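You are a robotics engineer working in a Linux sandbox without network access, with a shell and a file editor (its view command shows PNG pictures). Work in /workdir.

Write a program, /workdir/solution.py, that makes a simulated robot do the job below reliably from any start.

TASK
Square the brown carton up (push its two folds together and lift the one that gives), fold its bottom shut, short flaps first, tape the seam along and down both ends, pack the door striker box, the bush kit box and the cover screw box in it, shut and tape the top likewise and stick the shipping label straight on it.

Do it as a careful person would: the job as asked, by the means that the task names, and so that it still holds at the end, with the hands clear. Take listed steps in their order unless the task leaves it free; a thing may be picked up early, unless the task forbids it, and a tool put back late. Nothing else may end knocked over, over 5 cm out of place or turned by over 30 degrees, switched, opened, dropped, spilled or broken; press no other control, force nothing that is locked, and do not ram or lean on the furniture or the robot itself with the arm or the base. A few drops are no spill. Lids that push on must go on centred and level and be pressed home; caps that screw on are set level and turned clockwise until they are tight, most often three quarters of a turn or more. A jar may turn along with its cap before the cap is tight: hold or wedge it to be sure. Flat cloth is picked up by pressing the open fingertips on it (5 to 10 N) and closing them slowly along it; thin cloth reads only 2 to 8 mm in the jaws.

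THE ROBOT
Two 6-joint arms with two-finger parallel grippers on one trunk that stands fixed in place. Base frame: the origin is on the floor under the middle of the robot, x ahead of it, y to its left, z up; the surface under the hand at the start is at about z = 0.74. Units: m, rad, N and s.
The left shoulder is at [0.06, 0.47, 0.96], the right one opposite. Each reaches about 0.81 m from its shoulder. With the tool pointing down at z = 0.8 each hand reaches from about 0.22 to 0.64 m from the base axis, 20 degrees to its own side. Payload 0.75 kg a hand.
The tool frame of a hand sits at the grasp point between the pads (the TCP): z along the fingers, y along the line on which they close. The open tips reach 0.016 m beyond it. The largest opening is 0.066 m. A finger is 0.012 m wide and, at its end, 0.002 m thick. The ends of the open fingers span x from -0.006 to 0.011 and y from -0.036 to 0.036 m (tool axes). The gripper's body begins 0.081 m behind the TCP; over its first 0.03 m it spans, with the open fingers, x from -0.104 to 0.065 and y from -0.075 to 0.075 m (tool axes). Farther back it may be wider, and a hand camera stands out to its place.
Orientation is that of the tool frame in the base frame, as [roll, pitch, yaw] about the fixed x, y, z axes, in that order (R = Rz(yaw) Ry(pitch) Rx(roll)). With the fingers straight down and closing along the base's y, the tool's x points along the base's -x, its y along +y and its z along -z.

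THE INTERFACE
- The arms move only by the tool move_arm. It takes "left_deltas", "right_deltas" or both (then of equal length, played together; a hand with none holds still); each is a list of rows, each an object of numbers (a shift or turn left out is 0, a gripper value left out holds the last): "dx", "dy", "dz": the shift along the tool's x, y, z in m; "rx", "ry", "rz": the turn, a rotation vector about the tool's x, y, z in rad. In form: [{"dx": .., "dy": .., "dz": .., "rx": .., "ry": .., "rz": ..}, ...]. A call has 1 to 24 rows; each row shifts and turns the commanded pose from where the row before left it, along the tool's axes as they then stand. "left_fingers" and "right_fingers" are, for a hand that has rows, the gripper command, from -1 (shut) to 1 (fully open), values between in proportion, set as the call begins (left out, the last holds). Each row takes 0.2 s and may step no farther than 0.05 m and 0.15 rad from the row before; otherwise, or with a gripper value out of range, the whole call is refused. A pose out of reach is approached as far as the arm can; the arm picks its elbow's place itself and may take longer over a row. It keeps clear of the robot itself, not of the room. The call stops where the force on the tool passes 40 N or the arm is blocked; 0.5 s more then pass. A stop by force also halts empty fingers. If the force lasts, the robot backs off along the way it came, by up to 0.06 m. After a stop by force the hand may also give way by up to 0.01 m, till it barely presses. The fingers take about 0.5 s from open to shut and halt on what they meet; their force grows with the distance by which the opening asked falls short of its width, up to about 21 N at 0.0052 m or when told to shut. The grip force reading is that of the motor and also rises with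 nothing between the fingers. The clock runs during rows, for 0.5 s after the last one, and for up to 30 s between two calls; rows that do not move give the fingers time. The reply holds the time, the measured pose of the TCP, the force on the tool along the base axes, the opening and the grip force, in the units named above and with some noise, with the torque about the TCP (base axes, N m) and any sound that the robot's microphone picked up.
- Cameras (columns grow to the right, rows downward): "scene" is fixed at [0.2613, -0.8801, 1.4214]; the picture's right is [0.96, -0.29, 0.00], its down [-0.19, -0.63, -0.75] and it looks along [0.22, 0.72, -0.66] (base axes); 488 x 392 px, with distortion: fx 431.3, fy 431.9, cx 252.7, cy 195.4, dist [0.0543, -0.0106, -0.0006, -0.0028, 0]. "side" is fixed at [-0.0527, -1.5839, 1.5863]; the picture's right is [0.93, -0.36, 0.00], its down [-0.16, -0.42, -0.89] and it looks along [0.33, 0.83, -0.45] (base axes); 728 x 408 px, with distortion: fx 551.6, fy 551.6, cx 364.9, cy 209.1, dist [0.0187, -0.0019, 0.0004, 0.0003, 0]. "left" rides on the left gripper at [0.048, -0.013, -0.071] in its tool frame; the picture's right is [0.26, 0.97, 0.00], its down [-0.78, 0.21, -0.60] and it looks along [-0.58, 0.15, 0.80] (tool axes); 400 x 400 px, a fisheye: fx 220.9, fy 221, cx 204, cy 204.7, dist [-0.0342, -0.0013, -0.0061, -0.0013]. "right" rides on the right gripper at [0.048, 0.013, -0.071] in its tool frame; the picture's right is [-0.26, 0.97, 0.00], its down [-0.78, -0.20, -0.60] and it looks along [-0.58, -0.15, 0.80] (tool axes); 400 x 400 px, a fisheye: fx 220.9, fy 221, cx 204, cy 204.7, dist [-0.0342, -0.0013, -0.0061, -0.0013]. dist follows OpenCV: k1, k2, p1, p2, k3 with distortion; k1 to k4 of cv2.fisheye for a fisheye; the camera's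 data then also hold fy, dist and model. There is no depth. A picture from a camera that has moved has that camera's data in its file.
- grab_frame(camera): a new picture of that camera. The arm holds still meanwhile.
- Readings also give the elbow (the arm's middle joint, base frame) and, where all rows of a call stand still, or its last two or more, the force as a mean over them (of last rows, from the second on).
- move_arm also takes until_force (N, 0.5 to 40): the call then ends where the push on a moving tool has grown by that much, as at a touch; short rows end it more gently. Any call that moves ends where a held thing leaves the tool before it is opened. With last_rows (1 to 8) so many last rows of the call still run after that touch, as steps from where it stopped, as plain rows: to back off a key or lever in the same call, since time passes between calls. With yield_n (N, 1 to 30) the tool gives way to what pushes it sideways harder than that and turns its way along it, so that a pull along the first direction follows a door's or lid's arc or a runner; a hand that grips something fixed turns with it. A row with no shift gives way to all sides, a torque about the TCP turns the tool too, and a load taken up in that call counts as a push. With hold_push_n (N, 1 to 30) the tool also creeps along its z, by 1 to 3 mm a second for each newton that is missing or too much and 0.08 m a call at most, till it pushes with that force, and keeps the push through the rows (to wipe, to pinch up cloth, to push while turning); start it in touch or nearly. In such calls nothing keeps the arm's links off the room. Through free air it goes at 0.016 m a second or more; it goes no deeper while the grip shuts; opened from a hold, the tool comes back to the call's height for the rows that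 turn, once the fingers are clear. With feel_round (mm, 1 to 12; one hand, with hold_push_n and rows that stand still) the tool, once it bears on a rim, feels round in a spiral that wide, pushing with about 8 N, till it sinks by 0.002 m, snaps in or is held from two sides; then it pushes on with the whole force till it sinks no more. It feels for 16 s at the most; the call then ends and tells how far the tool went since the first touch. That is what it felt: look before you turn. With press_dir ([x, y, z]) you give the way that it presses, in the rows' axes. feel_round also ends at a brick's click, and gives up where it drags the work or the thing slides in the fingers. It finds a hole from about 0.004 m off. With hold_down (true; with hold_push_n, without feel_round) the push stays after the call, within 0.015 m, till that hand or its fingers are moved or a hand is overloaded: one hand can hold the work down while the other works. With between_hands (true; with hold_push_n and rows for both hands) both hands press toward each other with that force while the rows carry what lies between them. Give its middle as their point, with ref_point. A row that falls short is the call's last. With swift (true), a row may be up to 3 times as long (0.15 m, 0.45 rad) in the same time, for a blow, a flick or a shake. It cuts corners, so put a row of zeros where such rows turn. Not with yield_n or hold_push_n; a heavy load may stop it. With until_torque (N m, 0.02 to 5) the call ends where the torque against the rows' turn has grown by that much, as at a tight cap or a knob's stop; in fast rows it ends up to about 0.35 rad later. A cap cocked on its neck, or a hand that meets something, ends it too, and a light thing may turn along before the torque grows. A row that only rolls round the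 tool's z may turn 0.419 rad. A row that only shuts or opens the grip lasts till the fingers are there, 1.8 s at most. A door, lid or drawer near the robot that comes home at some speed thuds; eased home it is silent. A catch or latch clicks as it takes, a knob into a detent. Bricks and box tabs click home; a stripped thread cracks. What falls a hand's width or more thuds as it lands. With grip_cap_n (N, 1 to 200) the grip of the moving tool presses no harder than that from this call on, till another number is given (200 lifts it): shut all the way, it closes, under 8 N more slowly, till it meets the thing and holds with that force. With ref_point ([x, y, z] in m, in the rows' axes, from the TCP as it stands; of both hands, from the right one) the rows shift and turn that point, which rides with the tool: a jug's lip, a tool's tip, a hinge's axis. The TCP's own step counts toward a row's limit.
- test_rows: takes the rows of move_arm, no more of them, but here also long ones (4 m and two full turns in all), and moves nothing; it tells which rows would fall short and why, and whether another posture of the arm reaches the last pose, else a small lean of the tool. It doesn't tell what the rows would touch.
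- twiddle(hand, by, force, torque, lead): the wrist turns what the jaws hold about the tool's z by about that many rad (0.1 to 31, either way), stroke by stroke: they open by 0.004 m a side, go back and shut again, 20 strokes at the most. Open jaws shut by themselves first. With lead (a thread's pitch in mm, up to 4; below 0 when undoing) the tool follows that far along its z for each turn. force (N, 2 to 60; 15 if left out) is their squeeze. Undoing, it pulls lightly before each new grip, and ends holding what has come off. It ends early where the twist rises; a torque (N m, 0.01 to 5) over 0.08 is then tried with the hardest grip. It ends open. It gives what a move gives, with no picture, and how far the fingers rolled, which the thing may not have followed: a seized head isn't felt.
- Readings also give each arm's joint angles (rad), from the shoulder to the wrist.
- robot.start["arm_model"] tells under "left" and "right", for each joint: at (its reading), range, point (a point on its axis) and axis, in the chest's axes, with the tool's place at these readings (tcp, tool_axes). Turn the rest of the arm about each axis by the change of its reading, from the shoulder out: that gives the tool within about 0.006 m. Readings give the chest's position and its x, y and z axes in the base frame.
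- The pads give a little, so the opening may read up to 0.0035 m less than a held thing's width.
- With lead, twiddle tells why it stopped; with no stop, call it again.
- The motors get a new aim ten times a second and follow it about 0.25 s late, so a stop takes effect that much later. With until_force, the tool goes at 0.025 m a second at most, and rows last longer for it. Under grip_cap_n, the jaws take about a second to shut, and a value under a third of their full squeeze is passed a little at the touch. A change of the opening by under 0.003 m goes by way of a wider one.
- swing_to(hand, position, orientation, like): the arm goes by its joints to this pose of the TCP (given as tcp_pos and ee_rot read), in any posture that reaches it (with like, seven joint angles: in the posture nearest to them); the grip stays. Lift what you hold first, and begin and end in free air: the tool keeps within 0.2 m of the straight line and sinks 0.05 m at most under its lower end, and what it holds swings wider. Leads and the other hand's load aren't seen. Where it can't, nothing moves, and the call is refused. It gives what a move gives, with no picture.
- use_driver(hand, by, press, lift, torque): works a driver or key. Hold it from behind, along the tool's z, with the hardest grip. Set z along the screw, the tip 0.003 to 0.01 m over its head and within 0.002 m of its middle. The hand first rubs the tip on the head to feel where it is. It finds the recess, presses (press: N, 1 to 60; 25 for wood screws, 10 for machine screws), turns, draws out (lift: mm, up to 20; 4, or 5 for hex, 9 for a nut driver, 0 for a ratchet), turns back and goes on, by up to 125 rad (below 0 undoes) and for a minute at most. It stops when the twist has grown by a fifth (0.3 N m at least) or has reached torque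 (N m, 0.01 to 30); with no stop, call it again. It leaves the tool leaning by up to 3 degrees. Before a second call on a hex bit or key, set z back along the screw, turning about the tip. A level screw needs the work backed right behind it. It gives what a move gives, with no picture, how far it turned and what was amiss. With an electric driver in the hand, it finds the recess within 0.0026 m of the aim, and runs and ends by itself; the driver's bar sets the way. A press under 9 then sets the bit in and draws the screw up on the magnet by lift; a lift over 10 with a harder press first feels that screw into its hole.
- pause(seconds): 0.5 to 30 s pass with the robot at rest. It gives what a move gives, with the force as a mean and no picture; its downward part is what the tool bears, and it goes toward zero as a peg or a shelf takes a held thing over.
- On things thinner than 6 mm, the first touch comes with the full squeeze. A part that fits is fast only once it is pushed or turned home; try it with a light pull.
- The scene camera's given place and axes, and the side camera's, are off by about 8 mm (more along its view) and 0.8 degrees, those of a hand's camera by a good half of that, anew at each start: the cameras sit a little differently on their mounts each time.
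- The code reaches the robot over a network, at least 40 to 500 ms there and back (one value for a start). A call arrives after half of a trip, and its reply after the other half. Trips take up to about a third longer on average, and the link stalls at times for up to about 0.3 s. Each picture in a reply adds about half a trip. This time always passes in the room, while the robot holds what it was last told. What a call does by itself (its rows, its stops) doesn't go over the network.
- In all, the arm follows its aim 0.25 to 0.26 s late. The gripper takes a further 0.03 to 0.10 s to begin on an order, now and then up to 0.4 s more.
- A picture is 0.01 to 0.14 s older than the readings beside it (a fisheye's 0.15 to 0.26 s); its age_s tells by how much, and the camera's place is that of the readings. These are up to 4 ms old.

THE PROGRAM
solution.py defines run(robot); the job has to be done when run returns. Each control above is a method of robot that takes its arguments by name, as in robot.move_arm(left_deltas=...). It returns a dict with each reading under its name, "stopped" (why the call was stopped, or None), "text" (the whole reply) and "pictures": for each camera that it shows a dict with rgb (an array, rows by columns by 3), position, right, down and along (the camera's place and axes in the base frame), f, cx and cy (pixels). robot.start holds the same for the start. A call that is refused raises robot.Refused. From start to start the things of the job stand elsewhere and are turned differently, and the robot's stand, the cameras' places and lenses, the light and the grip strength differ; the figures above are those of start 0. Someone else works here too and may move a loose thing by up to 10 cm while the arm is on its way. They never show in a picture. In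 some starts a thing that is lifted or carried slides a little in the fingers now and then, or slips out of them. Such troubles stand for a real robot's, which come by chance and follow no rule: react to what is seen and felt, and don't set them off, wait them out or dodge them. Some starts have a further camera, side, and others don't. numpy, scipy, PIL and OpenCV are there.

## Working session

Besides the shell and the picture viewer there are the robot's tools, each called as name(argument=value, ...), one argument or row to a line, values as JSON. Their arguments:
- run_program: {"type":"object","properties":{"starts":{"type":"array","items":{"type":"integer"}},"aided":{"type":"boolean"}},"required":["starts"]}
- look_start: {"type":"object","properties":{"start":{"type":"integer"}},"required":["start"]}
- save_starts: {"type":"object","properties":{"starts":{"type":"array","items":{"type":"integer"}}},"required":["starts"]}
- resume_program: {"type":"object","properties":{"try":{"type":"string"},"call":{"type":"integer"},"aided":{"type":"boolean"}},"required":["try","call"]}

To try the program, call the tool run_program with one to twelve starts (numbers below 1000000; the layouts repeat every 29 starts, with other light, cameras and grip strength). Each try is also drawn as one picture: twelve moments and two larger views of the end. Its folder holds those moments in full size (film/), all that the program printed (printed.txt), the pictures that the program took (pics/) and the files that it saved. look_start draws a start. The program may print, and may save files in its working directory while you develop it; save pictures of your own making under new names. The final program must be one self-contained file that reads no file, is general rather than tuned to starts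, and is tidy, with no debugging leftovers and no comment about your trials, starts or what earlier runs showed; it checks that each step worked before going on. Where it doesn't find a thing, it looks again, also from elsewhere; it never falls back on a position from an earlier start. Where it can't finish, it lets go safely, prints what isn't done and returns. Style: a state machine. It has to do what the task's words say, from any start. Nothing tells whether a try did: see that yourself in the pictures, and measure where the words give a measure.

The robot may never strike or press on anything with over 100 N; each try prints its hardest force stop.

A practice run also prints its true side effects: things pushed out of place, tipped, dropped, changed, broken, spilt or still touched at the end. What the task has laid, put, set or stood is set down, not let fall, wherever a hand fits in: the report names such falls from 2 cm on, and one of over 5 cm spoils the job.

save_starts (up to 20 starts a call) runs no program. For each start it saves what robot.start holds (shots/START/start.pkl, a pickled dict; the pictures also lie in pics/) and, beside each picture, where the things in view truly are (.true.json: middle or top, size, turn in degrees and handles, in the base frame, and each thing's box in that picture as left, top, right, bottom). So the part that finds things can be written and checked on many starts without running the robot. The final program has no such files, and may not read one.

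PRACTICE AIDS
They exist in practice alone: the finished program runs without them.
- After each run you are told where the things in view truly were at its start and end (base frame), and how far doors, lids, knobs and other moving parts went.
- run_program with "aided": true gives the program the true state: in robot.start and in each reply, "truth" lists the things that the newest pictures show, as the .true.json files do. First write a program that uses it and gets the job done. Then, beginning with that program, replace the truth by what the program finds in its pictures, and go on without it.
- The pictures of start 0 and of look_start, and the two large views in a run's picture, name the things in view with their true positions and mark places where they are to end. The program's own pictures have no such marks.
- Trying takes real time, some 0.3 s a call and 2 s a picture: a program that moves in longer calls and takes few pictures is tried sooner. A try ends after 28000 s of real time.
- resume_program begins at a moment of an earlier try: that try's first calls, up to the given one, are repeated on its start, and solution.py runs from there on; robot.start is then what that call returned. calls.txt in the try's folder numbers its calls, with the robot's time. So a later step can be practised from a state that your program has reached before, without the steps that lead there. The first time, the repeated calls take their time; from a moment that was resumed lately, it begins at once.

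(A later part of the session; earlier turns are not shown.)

```bash
cd /workdir; sed -n 330,640p src/i_job.py
```

```text
        def gain(end):
            return norm(way[0](middle) - handy) - norm(end(middle) - handy)

        self.slides += 1
        clamping = self.clamping_plans(way, min(3 + 1.5 * self.slides, 9))
        if not self.push(FLAT_CARTON, chain(clamping, self.shoving_plans(FLAT_CARTON, middle, FLAT_HALF, gain))):
            raise Trouble('the flat carton is out of reach')

    # ------------------------------------------------------------ squaring up

    def held_opening(self):
        """How far the carton is open, in degrees, from the distance between the fingers in its two folds."""
        half = norm(self.left.at(TIP) - self.right.at(TIP)) / 2 - 0.0015
        return np.arccos(np.clip((half ** 2 - HALF_LONG ** 2 - HALF_WIDE ** 2) / (2 * HALF_LONG * HALF_WIDE), -1, 1)) / DEG

    def push_folds(self, place, offset):
        """Pushes the two folds together and lifts the one that gives.
        It gives only where the fingers bear level with the creases, so they first feel for the bench."""
        def holds(*args, **more):
            return {hand: lying_hold(hand, place, *args, **more) + Z * lift[hand] for hand in self.both}

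        lift = {hand: BENCH + 0.001 - lying_hold(hand, place, 2)(TIP)[2] for hand in self.both}
        self.go({hand: [pose + Z * 0.006, pose.pushing(-5 * Z)] for hand, pose in holds(2, out=0.012).items()}, 0.06)
        lift = {hand: hand.at(TIP)[2] - BENCH + more for hand, more in zip(self.both, (-0.001, offset - 0.002))}
        levels = {hand: pose(TIP)[2] for hand, pose in holds(2).items()}
        for _ in range(5):
            overlap = 2 * FLAT_HALF[0] - norm(self.left.at(TIP) - self.right.at(TIP))
            if overlap > 0.004:
                self.go({hand: pose + Z * 0.008 for hand, pose in holds(2, out=0.012 + overlap).items()}, 0.05)
            self.go(holds(2, out=0.008 + max(overlap, 0)), 0.05)
            self.go(holds(2, 3), 0.03)
            miss = {hand: hand.at(TIP)[2] - level for hand, level in levels.items()}
            print('   miss', *('%.1f' % (m * 1e3) for m in miss.values()), '%.1f' % (2e3 * FLAT_HALF[0] - 1e3 * norm(self.left.at(TIP) - self.right.at(TIP))))  # DEV
            if self.held_opening() > 25:        # a finger has passed over its fold
                levels = {hand: level - 0.001 for hand, level in levels.items()}
                miss = {hand: max(miss[hand], 0) + 0.001 for hand in self.both}
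            elif abs(miss[self.right]) < 0.0007 and abs(miss[self.left]) < 0.001:
                break
            lift = {hand: lift[hand] - 0.8 * miss[hand] for hand in self.both}
        self.go({hand: [holds(2, force)[hand] for force in (8, 14, 19)] for hand in self.both})
        for opening, force in SQUARING:
            self.go(holds(opening, force), 0.05)
            print('%.0f' % self.held_opening(), end=' \n'[opening == 72])  # DEV
            if self.held_opening() > max(opening, 25) + 16:
                raise Trouble('the fingers have slipped off the folds')
            if opening == 30 and self.held_opening() < 22:
                self.go({hand: [holds(2, 12)[hand], holds(2, 3)[hand], holds(2, out=0.012)[hand]] for hand in self.both}, 0.05)
                raise Trouble('the carton stays flat')

    def square_up(self):
        place = self.places[FLAT_CARTON]
        with self.supposing({FLAT_CARTON: []}):
            self.enter(self.each(self.squaring, place), ['bench'], {hand: 0 for hand in self.both})
        if not self.measure(FLAT_CARTON, [self.picture(camera) for camera in (LEFT, RIGHT, 'scene')]):
            self.sight(FLAT_CARTON)
        if self.places[FLAT_CARTON].apart(place)[0] > 0.008:
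            return self.make_room
        place = self.places[FLAT_CARTON]
        self.push_folds(place, (0.0005, 0.002, -0.001, 0.0012)[self.setbacks['square_up'] % 4])
        self.note(FLAT_CARTON, None)
        self.go(self.each(standing_up, place, self.standing_place), 0.08)
        self.middle, self.opening = BOTTOM_UP, np.pi / 2
        self.note(CARTON, self.standing_place)
        return self.break_creases

    def break_creases(self):
        """Bends the walls on past square, so far that they spring back to it."""
        place, asked = self.standing_place, 90
        while self.held_opening() < 124 and asked < 155:
            asked += min(15, 128 - self.held_opening())
            self.go(self.each(standing_hold, place, asked, 3), 0.04)
        self.wait(3)
        self.go({hand: [standing_hold(hand, place, a) for a in (120, 105, 90)] + [standing_hold(hand, place, 90, out=0.035)]
                 for hand in self.both}, 0.04)
        self.go({hand: hand.aim + Z * 0.04 for hand in self.both}, grips={hand: OPEN for hand in self.both})
        return self.set_at_station

    def set_at_station(self):
        self.bring_to_station((0, 0, 0, 0), 0.012, 4)
        self.achieve('square the carton up')
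        return self.fold_short_flaps

    def bring_to_station(self, flaps, far, turned):
        for _ in range(3):
            if self.sight_carton(flaps).near(STATION, far, turned):
                return
            self.shift_carton(STATION)
        raise Trouble('the carton does not come to stand where it can be taped')

    def shift_carton(self, end):
        self.clamp_along(self.each(shifting, self.places[CARTON], end, self.middle, 10 if self.packed else 6), end)

    def clamp_along(self, paths, end, gaps=(OPEN, OPEN)):
        self.grip(dict(zip(self.both, gaps)))
        with self.supposing({CARTON: []}):
            goals = self.entries(paths)
        self.travel(goals)
        self.go({hand: path[1] for hand, path in paths.items()})
        self.settle(*self.both)
        self.go({hand: path[2:-5] for hand, path in paths.items()}, 0.055)
        self.move({hand: path[-5:-3] for hand, path in paths.items()}, 0.04)       # a stop means that the carton is down
        self.move({hand: path[-3:] for hand, path in paths.items()}, 0.055)
        self.note(CARTON, end)

    # ------------------------------------------------------------ folding shut

    def fold_short_flaps(self):
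        """Both at once, and far down, so that they stay nearly level."""
        top = self.top
        paths = {hand: [short_flap(hand, top, 0, 0.035)] + [short_flap(hand, top, a) for a in (*range(0, 121, 15), 133)]
                 for hand in self.both}
        self.grip({hand: 0 for hand in self.both})
        with self.supposing({CARTON: []}):
            goals = self.entries(paths)
        self.travel(goals)
        self.go({hand: path[1:] for hand, path in paths.items()}, 0.07)
        self.wait(10)
        self.snap()  # DEV
        self.go({hand: path[-2:4:-1] + [path[5] + Z * 0.07 - top.R @ Y * hand.sign * 0.08] for hand, path in paths.items()}, 0.08)
        self.grip({hand: OPEN for hand in self.both})
        self.sight_carton((0, 82, 0, 82))
        return self.fold_long_flaps

    def fold_long_flaps(self):
        top, left, right = self.top, self.left, self.right
        self.grip({left: 0.04, right: OPEN})
        with self.supposing({CARTON: []}):
            goals = self.entries({right: [wedge(top, 0.12), wedge(top, 0)], left: pinching(left, top)})
        self.travel(goals)
        self.go({left: pinching(left, top)[1:3], right: [wedge(top, 0.06), wedge(top, 0.025)]}, 0.1)
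        self.settle(left, right)
        self.take_flap(left)
        self.snap()  # DEV
        self.go({right: wedge(top, -0.018)}, 0.05)
        self.go({left: [pinch(left, top, a).pushing(-3 * Z) for a in (15, 30, 45, 55)]}, 0.08)
        self.snap()  # DEV
        self.go({right: wedge(top, 0.12)}, 0.1, {right: 0.04})
        self.go({left: [pinch(left, top, a).pushing(-3 * Z) for a in (70, 80)]}, 0.08)
        with self.supposing({CARTON: []}):
            goals = self.entries({right: pinching(right, top)})
        self.travel(goals)
        self.go({right: pinching(right, top)[1:3]}, 0.1)
        self.settle(right)
        self.take_flap(right)
        angles = (15, 30, 45, 60, 70, 80)
        self.go({right: [pinch(right, top, a).pushing(-Z) for a in angles],
                 left: [pinch(left, top, 80).pushing(-3 * Z * (1 - a / 80)) for a in angles]}, 0.08)
        self.wait(4)
        self.snap()  # DEV
        self.go({left: [pinch(left, top, a) for a in (68, 55)]}, 0.1)
        self.grip({left: 0.02})
        self.go({left: [pinch(left, top, 48, 0.05), pinch(left, top, 48, 0.06) + Z * 0.05]}, 0.1)
        self.flaps = vec(45, 85, 80, 85) * DEG
        self.note(CARTON, self.places[CARTON])
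        self.enter({left: [seam_hold(top, 35, 0.03) + Z * 0.03, seam_hold(top, 90), side_hold(top)]}, [CARTON], {left: OPEN})
        self.go({left: seam_hold(top, 35, 0.03)})
        self.go({left: [seam_hold(top, a, 0, force) for a, force in ((45, 0), (60, 3), (75, 5), (80, 5))]}, 0.05)
        self.snap()  # DEV
        self.grip({right: 0.008})
        self.go({right: pinch(right, top, 78, 0.06)}, 0.1)
        self.go({left: seam_hold(top, 90, 0, 15), right: pinch(right, top, 78, 0.1) + Z * 0.05}, 0.06)
        return self.take_gun

    def take_flap(self, hand):
        self.grip({hand: 0})
        print('   flap gap', hand.gap)  # DEV
        if not 0.001 < hand.gap < 0.008:
            raise Trouble('the fingers missed the flap')

    # ------------------------------------------------------------ taping

    def roller(self, y, z, tilt, push=(0, 0, 0)):
        return (gun_on_seam(self.top, y, z, tilt) @ self.gun_grip).pushing(self.top.R @ push)

    def roller_at(self):
        return self.top.inv(self.right.at(self.right.bears_at))

    @contextmanager
    def level_wrist(self):
        """Keeps the right forearm from rolling while the wrist passes through straight."""
        self.right.stride[3] = 0.01
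        try:
            yield
        finally:
            self.right.stride[3] = self.right.stride[0]

    def choose_tipping_place(self):
        """Where the lying gun can be rolled onto its roll by bending the wrist alone."""
        def cost(option):
            heading, far, lying = option
            with self.level_wrist():
                effort = self.cost({self.right: [tipped(lying, a) @ GUN_GRIP for a in range(0, 91, 15)]}, ['bench', GUN], 0.02)
            gun = balls(lying, GUN_BALLS)
            space = min(self.room.distance(gun, ['bench', GUN]), Block(STATION, (0.16, 0.6, 0.1)).distance(gun))
            return effort + abs(heading + 15) / 10 + 30 * abs(far - 0.53) + 500 * max(0, 0.015 - space)

        foot = vec(*self.right.foot(self.right.shoulder)[:2], BENCH + GUN_HEIGHT + GUN_GRIP.p[2])
        return min(((heading, far, put(GUN_GRIP.p, foot + rz(heading * DEG) @ X * far, rz((heading + 92) * DEG)))
                    for heading in (-38, -32, -25, -15, -5) for far in (0.5, 0.53)), key=cost)[2]

    def gun_posture(self, pose):
        for turn in turns(0, 41, 4):
            for q in self.right.solutions(Pose(pose.p, rz(turn) @ pose.R)):
                if q[4] > 0 and q[5] > 0:
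                    return q
        raise Trouble('the tape gun is out of reach')

    def bear_gun(self, lifted):
        inward = self.gun_grip.inv
        load = (0.65, inward(0.01, 0, 0)) if lifted else (0.2, np.zeros(3))
        self.right.carry(balls(inward, GUN_BALLS), load, inward(ROLLER if lifted else HUB))
        self.gun_lifted = lifted

    def grip_gun(self):
        """Grips the lying gun by its handle after a last look from close by, and returns its frame."""
        right = self.right
        self.grip({right: OPEN})
        for place in self.approaches(right, GUN):
            self.travel({right: self.gun_posture((place + Z * (GUN_HEIGHT + 0.09)) @ GUN_GRIP)})
        gun = self.places[GUN] + Z * GUN_HEIGHT
        self.go({right: [gun @ GUN_GRIP + Z * 0.06, gun @ GUN_GRIP]}, 0.08, {right: 0.05})
        self.settle(right)
        self.grip({right: 0})
        if abs(right.gap - 0.02) > 0.005:
            raise Trouble('the fingers missed the tape gun')
        self.gun_grip, self.room[GUN] = GUN_GRIP + (gun.inv(right.at.p) - GUN_GRIP.p) * (1, 0, 1), []
        self.bear_gun(False)
        return gun

    def leave_gun(self, gun):
        self.release(self.right, 0.05)
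        self.note(GUN, on_bench(*flat_values(gun)))
        self.go({self.right: self.right.aim + Z * 0.09}, grips={self.right: OPEN})
        if not self.measure(GUN, [self.picture(RIGHT)]):
            self.sight(GUN)

    def slide_gun(self, back):
        """Slides the lying gun from its own place to the tipping place, or back. It is drawn clear before it turns."""
        drawn = self.gun_home @ Pose(-X * 0.03)
        way = [self.gun_home, drawn, put(HUB, drawn(HUB), self.tipping_place.R), self.tipping_place][::-1 if back else 1]
        self.go({self.right: [gun @ self.gun_grip for gun in way[1:]]}, 0.08)
        self.leave_gun(way[-1])

    def gun_lies_at(self, gun):
        return self.places[GUN].near(gun - Z * GUN_HEIGHT, 0.025, 12)

    def allow_for_slip(self):
        """Measures with the hand's own camera how the gun sits in the fingers."""
        seen = gun_in_hand(self.picture(RIGHT), GUN_GRIP)
        if seen is None:
            raise Trouble('the tape gun sits askew in the fingers')
        self.gun_grip = seen.inv
        self.bear_gun(True)

    def tip_gun(self, angles):
        """Rolls the gun on the rim of its roll. The rows step over the posture in which the wrist is straight."""
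        right = self.right
        with self.level_wrist():
            track = self.tracks({right: [tipped(self.tipping_place, a) @ self.gun_grip for a in angles]}, 0.08)[right]
        coarse = [right.goal, *map(first, track)]
        fine = np.linspace(coarse[:-1], coarse[1:], 12, axis=1).reshape(-1, 6)
        bends = np.round((fine[:, 4] + right.trim[4]) / 0.14)
        if not self.play({right: [(q,) for q in fine[np.diff(bends, append=np.inf) != 0]]}):
            raise Trouble('the tape gun does not tip')

    def take_gun(self):
        """Slides the gun to where it can be tipped, grips it afresh and rolls it up onto its roll."""
        left, right = self.left, self.right
        if not left.busy:
            hold = side_hold(self.top)
            self.enter({left: [hold + Z * 0.05, hold]}, [CARTON], {left: 0.003})
            self.go({left: [hold, hold.pushing(-HOLDING * Z)]}, 0.06)
        self.sight_carton((88, 90, 88, 90))
        if not (self.gun_home and self.gun_lies_at(self.tipping_place)):
            gun = self.grip_gun()
            self.gun_home, self.tipping_place = self.gun_home or gun, self.choose_tipping_place()
            self.slide_gun(back=False)
        self.grip_gun()
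        self.go({right: self.tipping_place @ self.gun_grip}, 0.05)
        self.say('grasp', 0)  # DEV
        self.tip_gun(range(10, 91, 10))
        self.bear_gun(True)
        self.go({right: [right.aim + Z * 0.03, self.roller(-0.19, -0.025, 56)]}, 0.07)
        self.allow_for_slip()
        self.say('up')  # DEV
        if not self.gun_grip.near(GUN_GRIP, 0.012, 10):
            raise Trouble('the tape gun has slid in the fingers')
        return self.tape_near_end

    def bear_on_end(self, y, stages, force):
        """Presses the roller on an end wall at y through stages of (z, tilt), while the left hand
        holds the carton against it. Returns the y at which the roller bears."""
        hold = self.left.aim.pushing(self.top.R @ vec(0, -np.clip(force, -5, 5), -HOLDING))
        self.go({self.right: [self.roller(y, *stage, vec(0, 1, 0.15) * force) for stage in stages], self.left: [hold] * len(stages)}, 0.035)
        self.say('roll')  # DEV
        return self.roller_at()[1]

    def press_tape(self, y, stage, forces):
        """Presses harder and harder till the tape is heard to take or the gun prises the jaws open."""
        self.heard = ''
        for force in forces:
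            felt = self.bear_on_end(y, [stage], force)
            if 'rip' in self.heard or self.right.gap > 0.025:
                break
        return felt

    def tape_near_end(self):
        """Sticks the tape on at the foot of its leg, then rolls up the wall where that was felt."""
        leg = NEAR_LEG[self.middle]
        self.go({self.right: self.roller(-ON_WALL - 0.007, *leg[0])}, 0.05)
        self.settle(self.right)
```

```bash
cd /workdir; sed -n 640,970p src/i_job.py
```

```text
        self.settle(self.right)
        gap, wall = self.right.gap, self.press_tape(-ON_WALL, leg[0], range(3, 16, 2))
        if 'rip' not in self.heard:
            raise Trouble('the tape does not take on the carton')
        edge = self.bear_on_end(wall, leg, 7)
        if self.right.gap > gap + 0.0005:       # the tape has drawn the gun's nose down
            self.allow_for_slip()
            edge = self.bear_on_end(wall, leg[-1:], 7)
        self.bear_on_end(edge - 0.004, leg[-1:], 0)
        self.note(CARTON, self.places[CARTON] @ Pose(Y * np.clip(wall + ON_WALL - 0.002, -0.012, 0.012)))
        return self.tape_seam

    def roll_to(self, y):
        """Rolls along the seam at the height at which the roller was felt to bear."""
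        _, start, level = self.roller_at()
        self.heard = ''
        self.go({self.right: [self.roller(along, level, 0, Y - 13 * Z) for along in (start + 0.005, y)]}, 0.035)
        self.say('roll')  # DEV
        if 'rip' not in self.heard or 'snap' in self.heard:
            raise Trouble('the tape does not run on along the seam')

    def tape_seam(self):
        """The roller rounds the edges without pressure. Half-way, the tape holds the flaps and the left hand makes way."""
        left, right, roller = self.left, self.right, self.roller
        self.go({right: [roller(-ON_WALL - 0.006, 0.026, 56), roller(-0.11, 0.028, 0)]}, 0.05)
        self.allow_for_slip()
        self.go({right: [roller(-0.093, 0.024, 0), roller(-0.093, 0.012, 0, Y - 10 * Z)]}, 0.04)
        self.say('land')  # DEV
        self.roll_to(0)
        if not self.flaps_stuck:
            self.go({left: left.aim.pushing() + Z * 0.02}, 0.05)
            self.go({left: side_hold(self.top) + Z * 0.02}, 0.1, {left: 0.003})
            self.go({left: side_hold(self.top).pushing(-HOLDING * Z)}, 0.05)
            self.flaps_stuck = True
        self.roll_to(0.103)
        return self.tape_far_end

    def tape_far_end(self):
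        right, roller, wall, leg = self.right, self.roller, ON_WALL, FAR_LEG[self.middle]
        self.go({right: [roller(0.103, 0.026, -5), roller(0.108, 0.028, -76), roller(wall + 0.006, 0.026, -76)]}, 0.06)
        self.allow_for_slip()
        self.go({right: roller(wall + 0.006, *leg[0])}, 0.04)
        self.settle(right)
        self.say('round')  # DEV
        for stage, least in zip(leg, (5, 7, 7)):
            wall = self.press_tape(wall, stage, range(-least, -14, -3))
        return self.lay_gun_down if 'snap' in self.heard else self.cut_tape

    def cut_tape(self):
        """Tips the blade onto the tape; failing that, draws the tape over it."""
        for y, tilt, force in ((ON_WALL, -38, 5), (ON_WALL + 0.005, -33, 8), (0.15, -35, 0), (0.18, -35, 0), (0.22, -35, 0)):
            self.bear_on_end(y, [(-0.046, tilt)], -force)
            if 'snap' in self.heard:
                self.bear_on_end(y + 0.012, [(-0.046, tilt)], 0)
                return self.lay_gun_down
        raise Trouble('the tape was not heard to part')

    def lay_gun_down(self):
        right, lying, roller = self.right, self.tipping_place, self.roller
        _, y, z = self.roller_at()
        clear = np.sign(y) * 0.025 * (z < 0)
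        away = roller(np.clip(y + clear, -0.2, 0.15), 0.045, np.interp(y, (-ON_WALL, ON_WALL), (56, -15)))
        self.go({right: [right.aim.pushing() + self.top.R @ Y * clear, away, roller(-0.2, 0.045, 56)]}, 0.1)
        with suppress(Trouble):
            self.allow_for_slip()
        self.gun_grip = grip = put(self.gun_grip.inv(HUB), HUB, GUN_GRIP.R)
        self.go({right: [tipped(lying, 90) @ grip + Z * 0.03, tipped(lying, 90) @ grip]}, 0.08)
        self.bear_gun(False)
        self.tip_gun(range(80, -1, -10))
        self.leave_gun(lying)
        return self.check_tape if self.flaps_stuck else self.take_gun

    def right_gun(self):
        """Finds a gun that has left the fingers and brings it, step by step, to lie as it is gripped."""
        right, (place, rest) = self.right, self.sight_fallen_gun()
        if rest is HUB_UP and any(place.near(good, 0.06, 25) for good in (CLEARING, self.gun_home, self.tipping_place)):
            self.note(GUN, place)
            return self.check_tape if self.flaps_stuck else self.take_gun
        ways = flipping_ways(place) if rest is HUB_DOWN and place.near(CLEARING, 0.06, 25) else clearing_ways(place, rest)
        back, up = Pose(-Z * 0.05), Z * 1.3 * self.room[GUN][0].half[2]
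        paths = [[way[0] @ back + up, way[0] @ back, *way] for way in ways]
        with self.supposing({GUN: []}):
            path = next((path for most in (5, 15) for path in paths if self.cost({right: path}, ['bench']) < most), paths[0])
            goals = self.entries({right: path}, ['bench'])
        self.travel(goals)
        self.go({right: path[1:3]}, 0.08)
        self.grip({right: 0})
        self.go({right: path[3:]}, 0.08)
        self.snap()  # DEV
        self.grip({right: OPEN})
        self.go({right: [path[-1] @ back, path[-1] @ back + Z * 0.05]}, 0.04)
        return self.right_gun

    def check_tape(self):
        self.go({self.left: self.left.aim.pushing() + Z * 0.05}, 0.06)
        self.grip({self.left: OPEN})
        self.bring_to_station(SHUT, 0.025, 8)
        self.enter(self.each(facing_end, self.top))
        views, leg = [*self.views, *map(self.picture, HANDS)], 0.05 if self.setbacks['check_tape'] < 2 else 0.034
        lines = [(-0.1 * Y, 0.1 * Y, Z)] + [(end * OUTER_LONG - Z * 0.013, end * OUTER_LONG - Z * leg, end) for end in (-Y, Y)]
        seam, near_end, far_end = (taped(views, self.top, *line) for line in lines)
        if near_end and not far_end:
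            self.turn_round()
        if not (seam and near_end and far_end):
            raise Trouble('the tape has a gap')
        self.flaps_stuck = False
        self.achieve('tape the top' if self.packed else 'tape the bottom')
        return self.put_gun_back if self.packed else self.turn_over

    def turn_round(self):
        """Turns the shut carton end for end, if there is room: the tape takes best on the end where the gun begins."""
        end, across = Pose(STATION.p, rz(49 * DEG)), Pose(R=rz(np.pi / 2))
        if self.room.distance(np.array([[*end(0, 0, 0.03), 0.145]]), ['bench', CARTON]) > 0:
            self.clamp_along(self.each(spinning, self.places[CARTON], end, self.middle, OUTER_LONG), end, (0, 0))
            start = self.sight_carton(SHUT) @ across.inv
            self.clamp_along(self.each(spinning, start, end, self.middle, HALF_WIDE + CARD), end @ across.inv, (0, 0))
            self.clamp_along(self.each(spinning, self.sight_carton(SHUT), STATION, self.middle, OUTER_LONG), STATION, (0, 0))
            self.bring_to_station(SHUT, 0.015, 5)

    def put_gun_back(self):
        self.grip_gun()
        self.slide_gun(back=True)
        if not self.gun_lies_at(self.gun_home):
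            raise Trouble('the tape gun is not back in its place')
        self.achieve('put the tape gun back')
        return self.make_room_for_label

    # ------------------------------------------------------------ packing

    def turn_over(self):
        """One hand is open and one shut, so that the carton is borne at three points and cannot swing round."""
        end = self.packing_place
        self.clamp_along(self.each(turning_over, self.places[CARTON], end, self.turning_height(end)), end, (OPEN, 0.003))
        self.middle, self.opening = UPRIGHT, np.pi - self.opening
        return self.pack

    def lies_inside(self, name):
        """Whether the left hand's camera sees the colour of a box on the carton's floor."""
        carton = self.places[CARTON]
        floor = carton(level_grid((-0.07, -0.105), (0.07, 0.105), 0.002, 0.035))
        looks = (self.look(self.left, carton.p, 0.33, slope, [CARTON]) for slope in (88, 75))
        for view in chain([self.picture(LEFT)], looks):
            print('   inside', view.sample(colour_mask(view, BOXES[name][0]), floor).sum())  # DEV
            if view.sample(colour_mask(view, BOXES[name][0]), floor).sum() > 40:
                return True
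        return False

    def pack(self):
        left, carton = self.left, self.sight_carton((0, 0, 0, 0))
        if not carton.near(self.packing_place, 0.035, 15):
            self.shift_carton(self.packing_place)
            return self.pack
        self.travel({self.right: self.rest[self.right]})
        waiting = [name for name in BOXES if name not in self.packed]
        cost, name = min(((max(self.best_grip(left, name, self.places[name], packing_grips)[0], 2.5), name) for name in waiting), key=first)
        if cost > 6:
            if not self.park(waiting, Block(carton, (0.2, 0.29, 0.1)).footprint()):
                raise Trouble(f'the {name} cannot be taken from where it is')
            return self.pack
        grip = self.pick(left, name, packing_grips)
        down = slot(carton, self.sizes[name], grip, SLOTS[name])
        with self.supposing({CARTON: []}):
            goals = self.entries({left: [down + Z * 0.2, down]}, ['bench'])
        self.travel(goals)
        self.settle(left)
        self.go({left: down + Z * 0.04}, 0.08)
        self.move({left: down}, 0.03)
        self.release(left, min(OPEN, self.sizes[name][1] + 0.012))
        self.go({left: [down + Z * 0.03, down + Z * 0.2]}, 0.08)
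        if not self.lies_inside(name):
            raise Trouble(f'the {name} is not in the carton')
        self.packed.append(name)
        self.achieve(f'pack the {name}')
        return self.set_at_station if len(self.packed) == len(BOXES) else self.pack

    # ------------------------------------------------------------ labelling

    def label_plan(self, place):
        """The best way to label a carton that stands at a place: (cost, grip, the left hand's way to peel the label)."""
        top, plans = place + Z * 2 * UPRIGHT, []
        with self.supposing({CARTON: bulk(CARTON, place, self.height)}):
            for skew, roll in product((-30, -45, -60, -72), (90, -90)):
                grip = label_grip(skew, roll)
                cost = self.cost({self.left: laying(top, grip)}, [CARTON], 0) + abs(skew + 45) / 30
                for tilt in (20, 30, 40):
                    path = peeling(self.places['label'], grip, tilt)
                    plans.append((cost + self.cost({self.left: path}, ['label'], 0.03) + tilt / 10 - 2, grip, path))
        return min(plans, key=first)

    def make_room_for_label(self):
        now = self.places[CARTON]
        if self.label_plan(now)[0] > 4:
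            others = [STATION + vec(x, y, 0) for x, y in ((-0.03, -0.03), (-0.04, -0.08), (-0.02, -0.13), (0.04, -0.08))]
            place = min([now] + [p for p in others if self.room.space(bulk(CARTON, p)[0], [CARTON]) > 0.04],
                        key=lambda p: self.label_plan(p)[0] + 30 * p.apart(now)[0])
            if place is not now:
                self.shift_carton(place)
                self.sight_carton(SHUT)
        return self.take_label

    def take_label(self):
        left = self.left
        self.sight('label')
        _, self.label_grip, path = self.label_plan(self.places[CARTON])
        self.enter({left: path}, ['label'], {left: 0.03})
        self.go({left: path[1]})
        self.settle(left)
        self.go({left: path[2]}, 0.04)
        self.grip({left: 0})
        self.go({left: path[3:]}, 0.04)
        left.carry(balls(self.label_grip.inv, np.c_[np.vstack(drooping_label_faces(Pose(), 0.02)), np.zeros(16)]))
        return self.lay_label

    def lay_label(self):
        """Measures how the label hangs in the fingers, lays it on the carton and hands it over to the right hand."""
        left, right, top = self.left, self.right, self.top
        self.enter({left: laying(top, self.label_grip), right: watching(top)}, [CARTON], {right: OPEN})
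        view, held = self.picture(RIGHT), left.at @ self.label_grip.inv

        def slip(v):
            return put(LABEL_END, LABEL_END + v[:3], rz(v[3]))

        fit = Fit([view], 'white', lambda v: drooping_label_faces(held @ slip(v) @ Pose(R=rx(v[4])), v[5]),
                  (0, 0, 0, 0, 0, 0.018), (0.008, 0.008, 0.002, 0.15, 0.05, 0.008))
        print('   label', fit.share, fit.counts, fit.values.round(4))  # DEV
        if fit.share < 0.5:
            raise Trouble('the label is not in the fingers')
        path = laying(top, slip(fit.values * (1, 1, 0, 1, 0, 0)).inv @ self.label_grip)
        self.go({left: path[1]}, 0.05)
        self.settle(left)
        self.go({left: path[2]}, 0.03)
        self.go({right: pat(top, 0.04, 0.03)}, grips={right: 0.036})
        self.go({right: [pat(top, 0.04, 0, 5), pat(top, 0.04, 0.012), pat(top, 0.02, 0.012), pat(top, 0.02, 0, 5)]}, 0.05)
        self.release(left, 0.008)
        self.go({left: path[3]}, 0.03)
        self.go({left: path[4]})
        return self.press_label

    def press_label(self):
        top = self.top
        for x in np.linspace(0.045, -0.045, 10):
            self.go({self.right: [self.right.aim.pushing() + Z * 0.01, pat(top, x, 0.01), pat(top, x, 0, 6), pat(top, x, 0, 6)]}, 0.06)
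        self.go({self.right: [pat(top, -0.045, 0.03), watching(top)[0]]}, grips={self.right: OPEN})
        view = self.picture(RIGHT)
        self.sight_carton(SHUT)
        seat = label_seat(self.top) - Z * FEEDER[2]
        fit, place = fit_place([view], 'white', label_faces, seat)
        print('   stuck', fit.share, place.apart(seat), self.robot.T.get('shipping label'))  # DEV
        if fit.share < 0.6 or place.apart(seat)[1] > 6 * DEG:
            raise Trouble('the label does not lie flat and straight')
        self.stand_back()
        self.achieve('stick the label on')
        return None

    # ------------------------------------------------------------ the machine

    def achieve(self, goal):
        if goal in self.goals:
            self.goals.remove(goal)
            self.visits.clear()
            self.setbacks.clear()

    def let_go(self, hands):
        """Puts a box back that is still held, and takes some hands off the work."""
        if self.box_in_hand and self.box_in_hand[0].gap > 0.02:
            self.set_down(*self.box_in_hand)
        self.move({hand: hand.aim.pushing() for hand in hands})
        for hand in hands:
            self.release(hand, min(hand.gap + 0.02, OPEN))
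        self.move({hand: hand.aim @ Pose(-Z * 0.045) + Z * 0.02 for hand in hands}, 0.05)
        self.grip({hand: OPEN for hand in hands})

    def recover(self):
        """Frees the hands, finds what was lost and chooses the state from which to try again."""
        failed = self.failed
        taping = failed in (self.take_gun, self.tape_near_end, self.tape_seam, self.tape_far_end, self.cut_tape, self.lay_gun_down, self.right_gun)
        if taping:
            self.move({self.left: self.left.aim, self.right: self.right.aim.pushing()})
        if self.gun_lifted and self.right.gap > 0.012:
            return self.lay_gun_down
        self.gun_lifted = False
        if taping:
            self.let_go([self.right])
            return self.right_gun if self.gun_home else self.take_gun
        self.let_go(self.both)
        for name in (GUN, *BOXES):
            if self.room.get(name) == [] and name not in self.packed:
                self.sight(name)
        if failed in (self.make_room, self.square_up):
            self.sight(FLAT_CARTON)
            return self.make_room
        if failed in (self.break_creases, self.fold_short_flaps, self.fold_long_flaps):
            return self.set_at_station
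        return {self.check_tape: self.take_gun, self.lay_label: self.take_label}.get(failed, failed)

    def give_up(self):
        if self.gun_lifted:
            with suppress(Exception):
                self.lay_gun_down()
        with suppress(Exception):
            self.let_go(self.both)
            self.stand_back()

    def step(self, state):
        name = state.__name__
        self.visits[name] += 1
        if self.visits[name] > 16 or self.setbacks[name] > 4:
            return self.give_up
        try:
            return state()
        except Exception as trouble:
            print(f'{name}: {trouble}')
            self.trouble()  # DEV
            self.setbacks[name] += 1
            if state != self.recover:
                self.failed = state
            return self.recover

    def run(self):
        state = self.survey
        while state:
            state = self.step(state)
        print(f"Not done: {', '.join(self.goals)}." if self.goals else 'The job is done.')


def run(robot):
    Job(robot).run()
```

```bash
cd /workdir; cat src/h_poses.py
```

```text
# ---------------------------------------------------------------- where the hands go

STATION = on_bench(0.375, -0.09, 30 * DEG)      # where both arms reach all of the seam
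CLEARING = on_bench(0.42, -0.52, 45 * DEG)      # where there is room to turn a fallen gun
OUTER_LONG, MID_WIDE, FLOOR = HALF_LONG + CARD, HALF_WIDE + CARD / 2, 2 * CARD
SQUARING = ((2, 22), (6, 22), (10, 20), (15, 18), (22, 15), (30, 12), (45, 8), (60, 5), (72, 4))    # degrees, N
GUN_GRIP = Pose((-0.047, -0.018, 0.002), aim(180, 90))
# The roller's heights on the end walls and the gun's tilts: as level as there is room for, or it twists in the fingers.
NEAR_LEG = {BOTTOM_UP: ((-0.046, 64), (-0.037, 66), (-0.003, 75)), UPRIGHT: ((-0.046, 54), (-0.037, 60), (-0.003, 75))}
FAR_LEG = {BOTTOM_UP: ((-0.007, -84), (-0.026, -84), (-0.046, -83)), UPRIGHT: ((-0.007, -77), (-0.025, -71), (-0.045, -64))}
ON_WALL, HOLDING = OUTER_LONG + 0.0115, 18      # the roller's place at the ends; the left hand's force meanwhile
FINGERTIPS = np.array([(0.0025 + x * (0.0085 + 0.29 * h), y * (0.002 + 0.46 * h), TIP[2] - h)
                       for h in np.linspace(0, 0.03, 31) for x in np.linspace(-1, 1, 17) for y in (-1, 1)])
LOW_AIMS = ((85, 0), (85, 90), (85, -90), (65, 90), (65, -90), (60, 0), (50, 90), (50, -90), (40, 0))     # dip, roll
FLAT_HALF = vec(HALF_LONG + HALF_WIDE, LONG_HINGE + FLAP, 0)
OVERBENT = (0.165, 0.3, 0.1)                    # the room that the carton needs while its creases are broken


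def own_end(hand, frame):
    """A carton's frame, turned so that y points to this hand's end."""
    return frame @ Pose(R=rz(0 if hand.side == LEFT else np.pi))


def end_corner(dip):
    """The edge of the fingertips that leads when the hand dips."""
    return TIP + X * (-0.006 if dip > 0 else 0.011)


def nudging(point, inward, R):
    """Shut fingers against a low edge, just above its foot at `point`; None if they would ride up on it."""
    skin = FINGERTIPS @ R.T
    height, lead = skin[:, 2] - skin[:, 2].min(), skin @ inward
    if lead[height < 0.008].max() - lead[height < 0.001].max() > 0.0065:
        return None
    side = np.cross(Z, inward)
    return Pose(point - inward * lead[height < 0.005].max() - side * (side @ R @ TIP) + Z * (0.0015 - skin[:, 2].min()), R)


def edge_push(hand, places, spot, inward, dip, roll, force):
    """Fingers that come down beside a spot on the edge of a thing and go along with it through some places."""
    turned = [(place(spot), place.R @ inward) for place in places]
    poses = [nudging(point, way, aim(hand.heading(point), dip, roll)) for point, way in turned]
    if None in poses:
        return None
    before, after = poses[0] - turned[0][1] * 0.01, poses[-1] - turned[-1][1] * 0.008
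    pushing = (pose.pushing((way - 0.4 * Z) * force) for pose, (_, way) in zip(poses, turned))
    return [before + Z * 0.05, before, poses[0], *pushing, poses[-1], after, after + Z * 0.07]


def top_drag(hand, start, end, dip, roll):
    """Fingers that press on a point of a thing's top and draw it along."""
    down, drawn = (put(end_corner(dip), point, aim(hand.heading(start), dip, roll)) for point in (start, end))
    return [down + Z * 0.05, down, down.pushing(-8 * Z), drawn.pushing(3 * unit(end - start) - 8 * Z), drawn, drawn + Z * 0.07]


def fold_hold(hand, frame, opening, slant, force=0.0, out=0.0):
    """Shut fingers in the crease of one fold; `slant` is their angle to the long walls, in degrees."""
    corner = Y * HALF_LONG + vec(np.sin(opening * DEG), np.cos(opening * DEG), 0) * HALF_WIDE
    outward = unit(corner) * hand.sign
    R = axes(vec(-np.sin(slant * DEG), -hand.sign * np.cos(slant * DEG), 0), x=Z)
    pose = frame @ put(TIP + X * 0.0025, corner * hand.sign + outward * (0.002 + out), R)
    return pose.pushing(-force * frame.R @ outward)


def lying_hold(hand, place, opening, force=0.0, out=0.0):
    """The right hand's fold rises as the carton opens; the left hand's stays on the bench, and so do its fingers."""
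    slant, down = (54 - 0.1 * opening, 0.25 * force) if hand.side == LEFT else (68 - 0.55 * opening, 0)
    pose = fold_hold(hand, lying_frame(place, opening * DEG), opening, slant, force, out)
    return pose.pushing(pose.push - down * Z)


def standing_hold(hand, place, opening, force=0.0, out=0.0):
    """The carton stands bottom up; the line between the held folds keeps its direction as it opens."""
    def slope(a):
        return np.arctan2(HALF_WIDE * np.sin(a * DEG), HALF_LONG + HALF_WIDE * np.cos(a * DEG))

    turn = slope(90) - slope(opening)
    frame = place @ Pose(Z * BOTTOM_UP, rz(turn) @ rx(np.pi))
    return fold_hold(hand, frame, opening, (15 if hand.side == LEFT else 0) - hand.sign * turn / DEG, force, out)


def standing_up(hand, flat, place):
    opening, force = SQUARING[-1]
    first = lying_frame(flat, opening * DEG)
    over, last = Pose(place(0, 0, 0.22), first.R), place @ Pose(Z * 0.2, rx(np.pi))
    lying, slant = lying_hold(hand, flat, opening, force), 20 if hand.side == LEFT else 10
    return [lying + Z * 0.1] + [fold_hold(hand, over.toward(last, s), 85, slant, force) for s in np.linspace(0, 1, 7)] \
        + [standing_hold(hand, place, 90, force)]


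def clamp(hand, frame, force, dip, out=0.0):
    """Open fingers against a short wall; the frame is in the carton's middle."""
    s, edge = -hand.sign, end_corner(dip)
    pose = frame @ put(edge, (0, s * (OUTER_LONG + out), -edge[0]), aim(-90 * s, dip))
    return pose.pushing(-s * force * frame.R @ Y)


def clamped_way(hand, stages):
    """Comes down, clamps the carton, takes it through stages of (frame, force, dip) and leaves it."""
    (start, _, dip), (end, _, last_dip) = stages[0], stages[-1]
    return [clamp(hand, start, 0, dip, 0.05) + Z * 0.04, clamp(hand, start, 0, dip, 0.02), clamp(hand, start, 0, dip),
            *(clamp(hand, *stage) for stage in stages), clamp(hand, end, 0, last_dip),
            clamp(hand, end, 0, last_dip, 0.025), clamp(hand, end, 0, last_dip, 0.06) + Z * 0.05]


def turning_over(hand, start, end, height):
    low, high = BOTTOM_UP - 0.012, UPRIGHT + 0.012
    turning = [(end @ Pose(Z * height, ry(-a * DEG)), 9, np.interp(a, (0, 150, 180), (25, -25, -45))) for a in range(0, 181, 15)]
    setting = [(end @ Pose(Z * (high + z), ry(np.pi)), force, -48) for z, force in ((0.012, 8), (0.002, 6))]
    return clamped_way(hand, [(start + Z * low, 9, 25), (start + Z * (low + 0.02), 9, 25), *turning, *setting])


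def shifting(hand, start, end, middle, force):
    frames = [start.toward(end, s) + Z * (middle + 0.018) for s in np.linspace(0, 1, 5)]
    return clamped_way(hand, [(frame, force, 30) for frame in (frames[0] - Z * 0.008, *frames, frames[-1] - Z * 0.008)])


def spinning(hand, start, end, middle, reach):
    """Shut fingers in the middle of a wall, `reach` from the carton's axis, turn it; the hand turns half as far."""
    side, frames = -hand.sign * Y, (start.toward(end, s) + Z * (middle + 0.016) for s in np.linspace(0, 1, 9))
    return clamped_way(hand, [(put(side * OUTER_LONG, frame(side * reach), rz(frame.yaw / 2)), 7, 55) for frame in frames])


def short_flap(hand, top, angle, off=0.0):
    """Shut fingers on the outside of the short flap at this hand's end."""
    hinge = Pose((0, HALF_LONG, -0.005), rx(angle * DEG))
    dip = np.interp(angle, (0, 90, 135), (25, 48, 62))
    return own_end(hand, top) @ put(TIP, hinge(0, 0.007 + off, 0.06), aim(-90, dip, -45 * hand.sign))


def pinch(hand, top, angle, out=0.0):
    """Fingers on the end of a long flap: the far one for the left hand, the near one for the right."""
    hinge = own_end(hand, top) @ Pose((MID_WIDE, 0, -0.002), ry(-angle * DEG))
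    return hinge @ put(TIP, (0, 0.085 + out, 0.058), aim(-90, 1 + 4 * hand.sign))


def pinching(hand, top):
    return [pinch(hand, top, 0, 0.07) + Z * 0.02, pinch(hand, top, 0, 0.045), *(pinch(hand, top, a) for a in (0, 40, 80))]


def wedge(top, z):
    """Open fingers between the edges of the short flaps, to keep them down."""
    return top @ put(TIP, (-0.028, 0, z), aim(180, 96))


def seam_hold(top, angle, off=0.0, force=0.0):
    """One open finger of the left hand on the far flap; when that is shut, the other is on the near flap."""
    hinge = Pose((MID_WIDE, 0.07, -0.002), ry(-angle * DEG))
    pose = top @ put(TIP + Y * 0.034, hinge(0.002 + 0.005 * angle / 90 + off, 0, 0.044), aim(-90, 56))
    return pose.pushing(-force * top.R @ hinge.R @ X)


def side_hold(top):
    return top @ put(TIP, (0.055, 0.03, 0.001), aim(-150, 45))


def gun_on_seam(top, y, z, tilt):
    """The gun with its roller over the seam; `tilt` leans its nose from straight down toward +y."""
    return top @ put(ROLLER, (0, y, z), rx(tilt * DEG) @ axes(-X, x=-Z))


def facing_end(hand, top):
    """From here a hand's camera sees the end wall between the open fingers."""
    return [own_end(hand, top) @ put(TIP, (0, OUTER_LONG + 0.07, 0.01), aim(-90, 55))]


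def tipped(lying, angle):
    """The gun on its way from lying on its side to standing on its roll."""
    R = lying.R @ ry(angle * DEG / 4) @ rx(-angle * DEG)
    rim = HUB - Z * 0.024 + 0.053 * unit(vec(np.sin(angle * DEG / 4), np.sin(angle * DEG) + 1e-6, 0))
    gun = put(rim, lying(rim), R)
    feet = np.array([rim, (-0.04, 0.022, -GUN_HEIGHT), (0.05, 0.04, -GUN_HEIGHT), (0.15, -0.05, -GUN_HEIGHT)])
    return gun + Z * (BENCH - gun(feet)[:, 2].min())


def on_handle(rest, *grips):
    return [Pose(rest(along, GUN_GRIP.p[1], 0), aim(0, dip - np.arcsin(rest.R[2, 0]) / DEG, roll))
            for along, dip in grips for roll in (0, 180)]


def clearing_ways(place, rest):
    """Ways to slide a fallen gun to the clearing and to lean it, if it stands on edge, till it will lie hub up."""
    arrived, side = Pose(CLEARING.p, place.R), rest.R[1, 2]
    places = [arrived.toward(CLEARING, s) for s in np.linspace(0, 1, 5)]
    places += [CLEARING @ put(-Y * side * 0.027, -Y * side * 0.027, rx(side * a)) for a in turns(15, 46, 15)]
    return [[place @ Pose(grip.p, rx(lean * DEG) @ grip.R), *(p @ grip for p in places)] for lean in (0, -15, 15, -30, 30)
            for grip in on_handle(rest, (-0.062, 72), (-0.062, 60), (-0.075, 90), (-0.09, 105), (-0.07, 45))]


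def flipping_ways(place):
    """Ways to lift a gun that lies hub down by its tail, so that it swings into line with the fingers, and to roll it over."""
    up = place.R @ vec(0.12, 0, 0.3)
    return [[place @ grip, *(place @ grip @ Pose(R=rz(s * a)) + up for a in turns(0, 181, 90)), place @ grip @ Pose(R=rz(np.pi)) + Z * 0.006]
            for grip in on_handle(HUB_DOWN, (-0.12, 50)) for s in (1, -1)]


def box_grip(size, way, dip, shift, skew=0):
    return Pose(R=rz(way * DEG)) @ put(TIP, (shift, 0, size[2] - 0.015), aim(skew, dip))


def aligned(grip):
    """A box turns square to the jaws as they shut on it."""
    return put(TIP, grip(TIP), rz(np.arctan(grip.R[0, 1] / grip.R[1, 1])) @ grip.R)


def packing_grips(size):
    """Grips with which the hand and its cameras fit between the upright flaps."""
    return [box_grip(size, way, 65, max(size[0] / 2 - 0.028, 0.005)) for way in (0, 180)]


def fetching_grips(size):
    end = size[0] / 2 - 0.018
    return [box_grip(size, way, dip, shift, skew) for way in (0, 180) for skew in (0, -15, 15)
            for dip, shift in ((80, 0), (80, -0.018), (80, 0.018), (60, 0), (60, -0.018), (45, -end), (30, -end))]


def slot(carton, size, grip, y):
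    """Where the hand lets a box go: as low as the flaps' rim lets its housing come. At the ends it leans inward."""
    tilt, forward = np.sign(y) * 19 * DEG, Pose(R=rz(0 if grip.R[0, 2] > 0 else np.pi)) @ grip
    lift = FLOOR + size[1] / 2 * abs(np.sin(tilt)) + 0.001
    pose = carton @ Pose((0.034 - forward(TIP)[0], y, lift), rx(tilt)) @ forward
    housing = pose([(-0.111, side, -0.093) for side in (-0.021, 0.021)])[:, 2].min()
    return pose + Z * max(0, BENCH + UPRIGHT + BOTTOM_UP - housing)


def label_grip(skew, roll):
    """Fingers on a corner of the label's free end, one above the other."""
    return put(TIP + X * 0.0025, LABEL_END + Y * 0.016, aim(skew, 0, roll))


def raised(label, tilt, lift=0.0, ahead=0.0):
    """The frame of a label whose free end is bent up and lifted."""
    return label @ put(LABEL_END, LABEL_END + (ahead, 0, lift), ry(tilt * DEG))


def peeling(feeder, grip, tilt):
    label = feeder + Z * FEEDER[2]
    pose, back = raised(label, tilt) @ grip, -(label @ grip).R[:, 2]
    return [pose + back * 0.05 + Z * 0.04, pose + back * 0.035, pose,
            *(raised(label, tilt + 5, *lift) @ grip for lift in ((0.03, 0.005), (0.06, 0.02), (0.11, 0.01)))]


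def label_seat(top):
    """Where the label belongs: on the middle of the far top flap, along the carton."""
    return top @ Pose(X * 0.038, rz(-np.pi / 2))


def laying(top, grip):
    low = raised(label_seat(top), 12, 0.016) @ grip
    return [low + Z * 0.06, low + Z * 0.025, low, low @ Pose(-Z * 0.045), low @ Pose(-Z * 0.07) + Z * 0.08]


def pat(top, x, z=0.0, force=0.0):
    return (label_seat(top) @ put(end_corner(60), (x, 0, z), aim(180, 60))).pushing(-force * Z)


def watching(top):
    """The right hand's way from where it sees the label to where it presses it."""
    return [label_seat(top) @ put(LENS[RIGHT].p, (0.15, 0, 0.2), aim(180, 58)), pat(top, 0.04, 0.03), pat(top, -0.045)]
```

```bash
cd /workdir; grep -v "fallen\|^  *miss" runs/110_start68/out.txt | sed -n '/\[2[0-9]\] take_gun/,/\[3[3]\]/p' | cut -c1-220 | head -120
```

```text
(no output)
```

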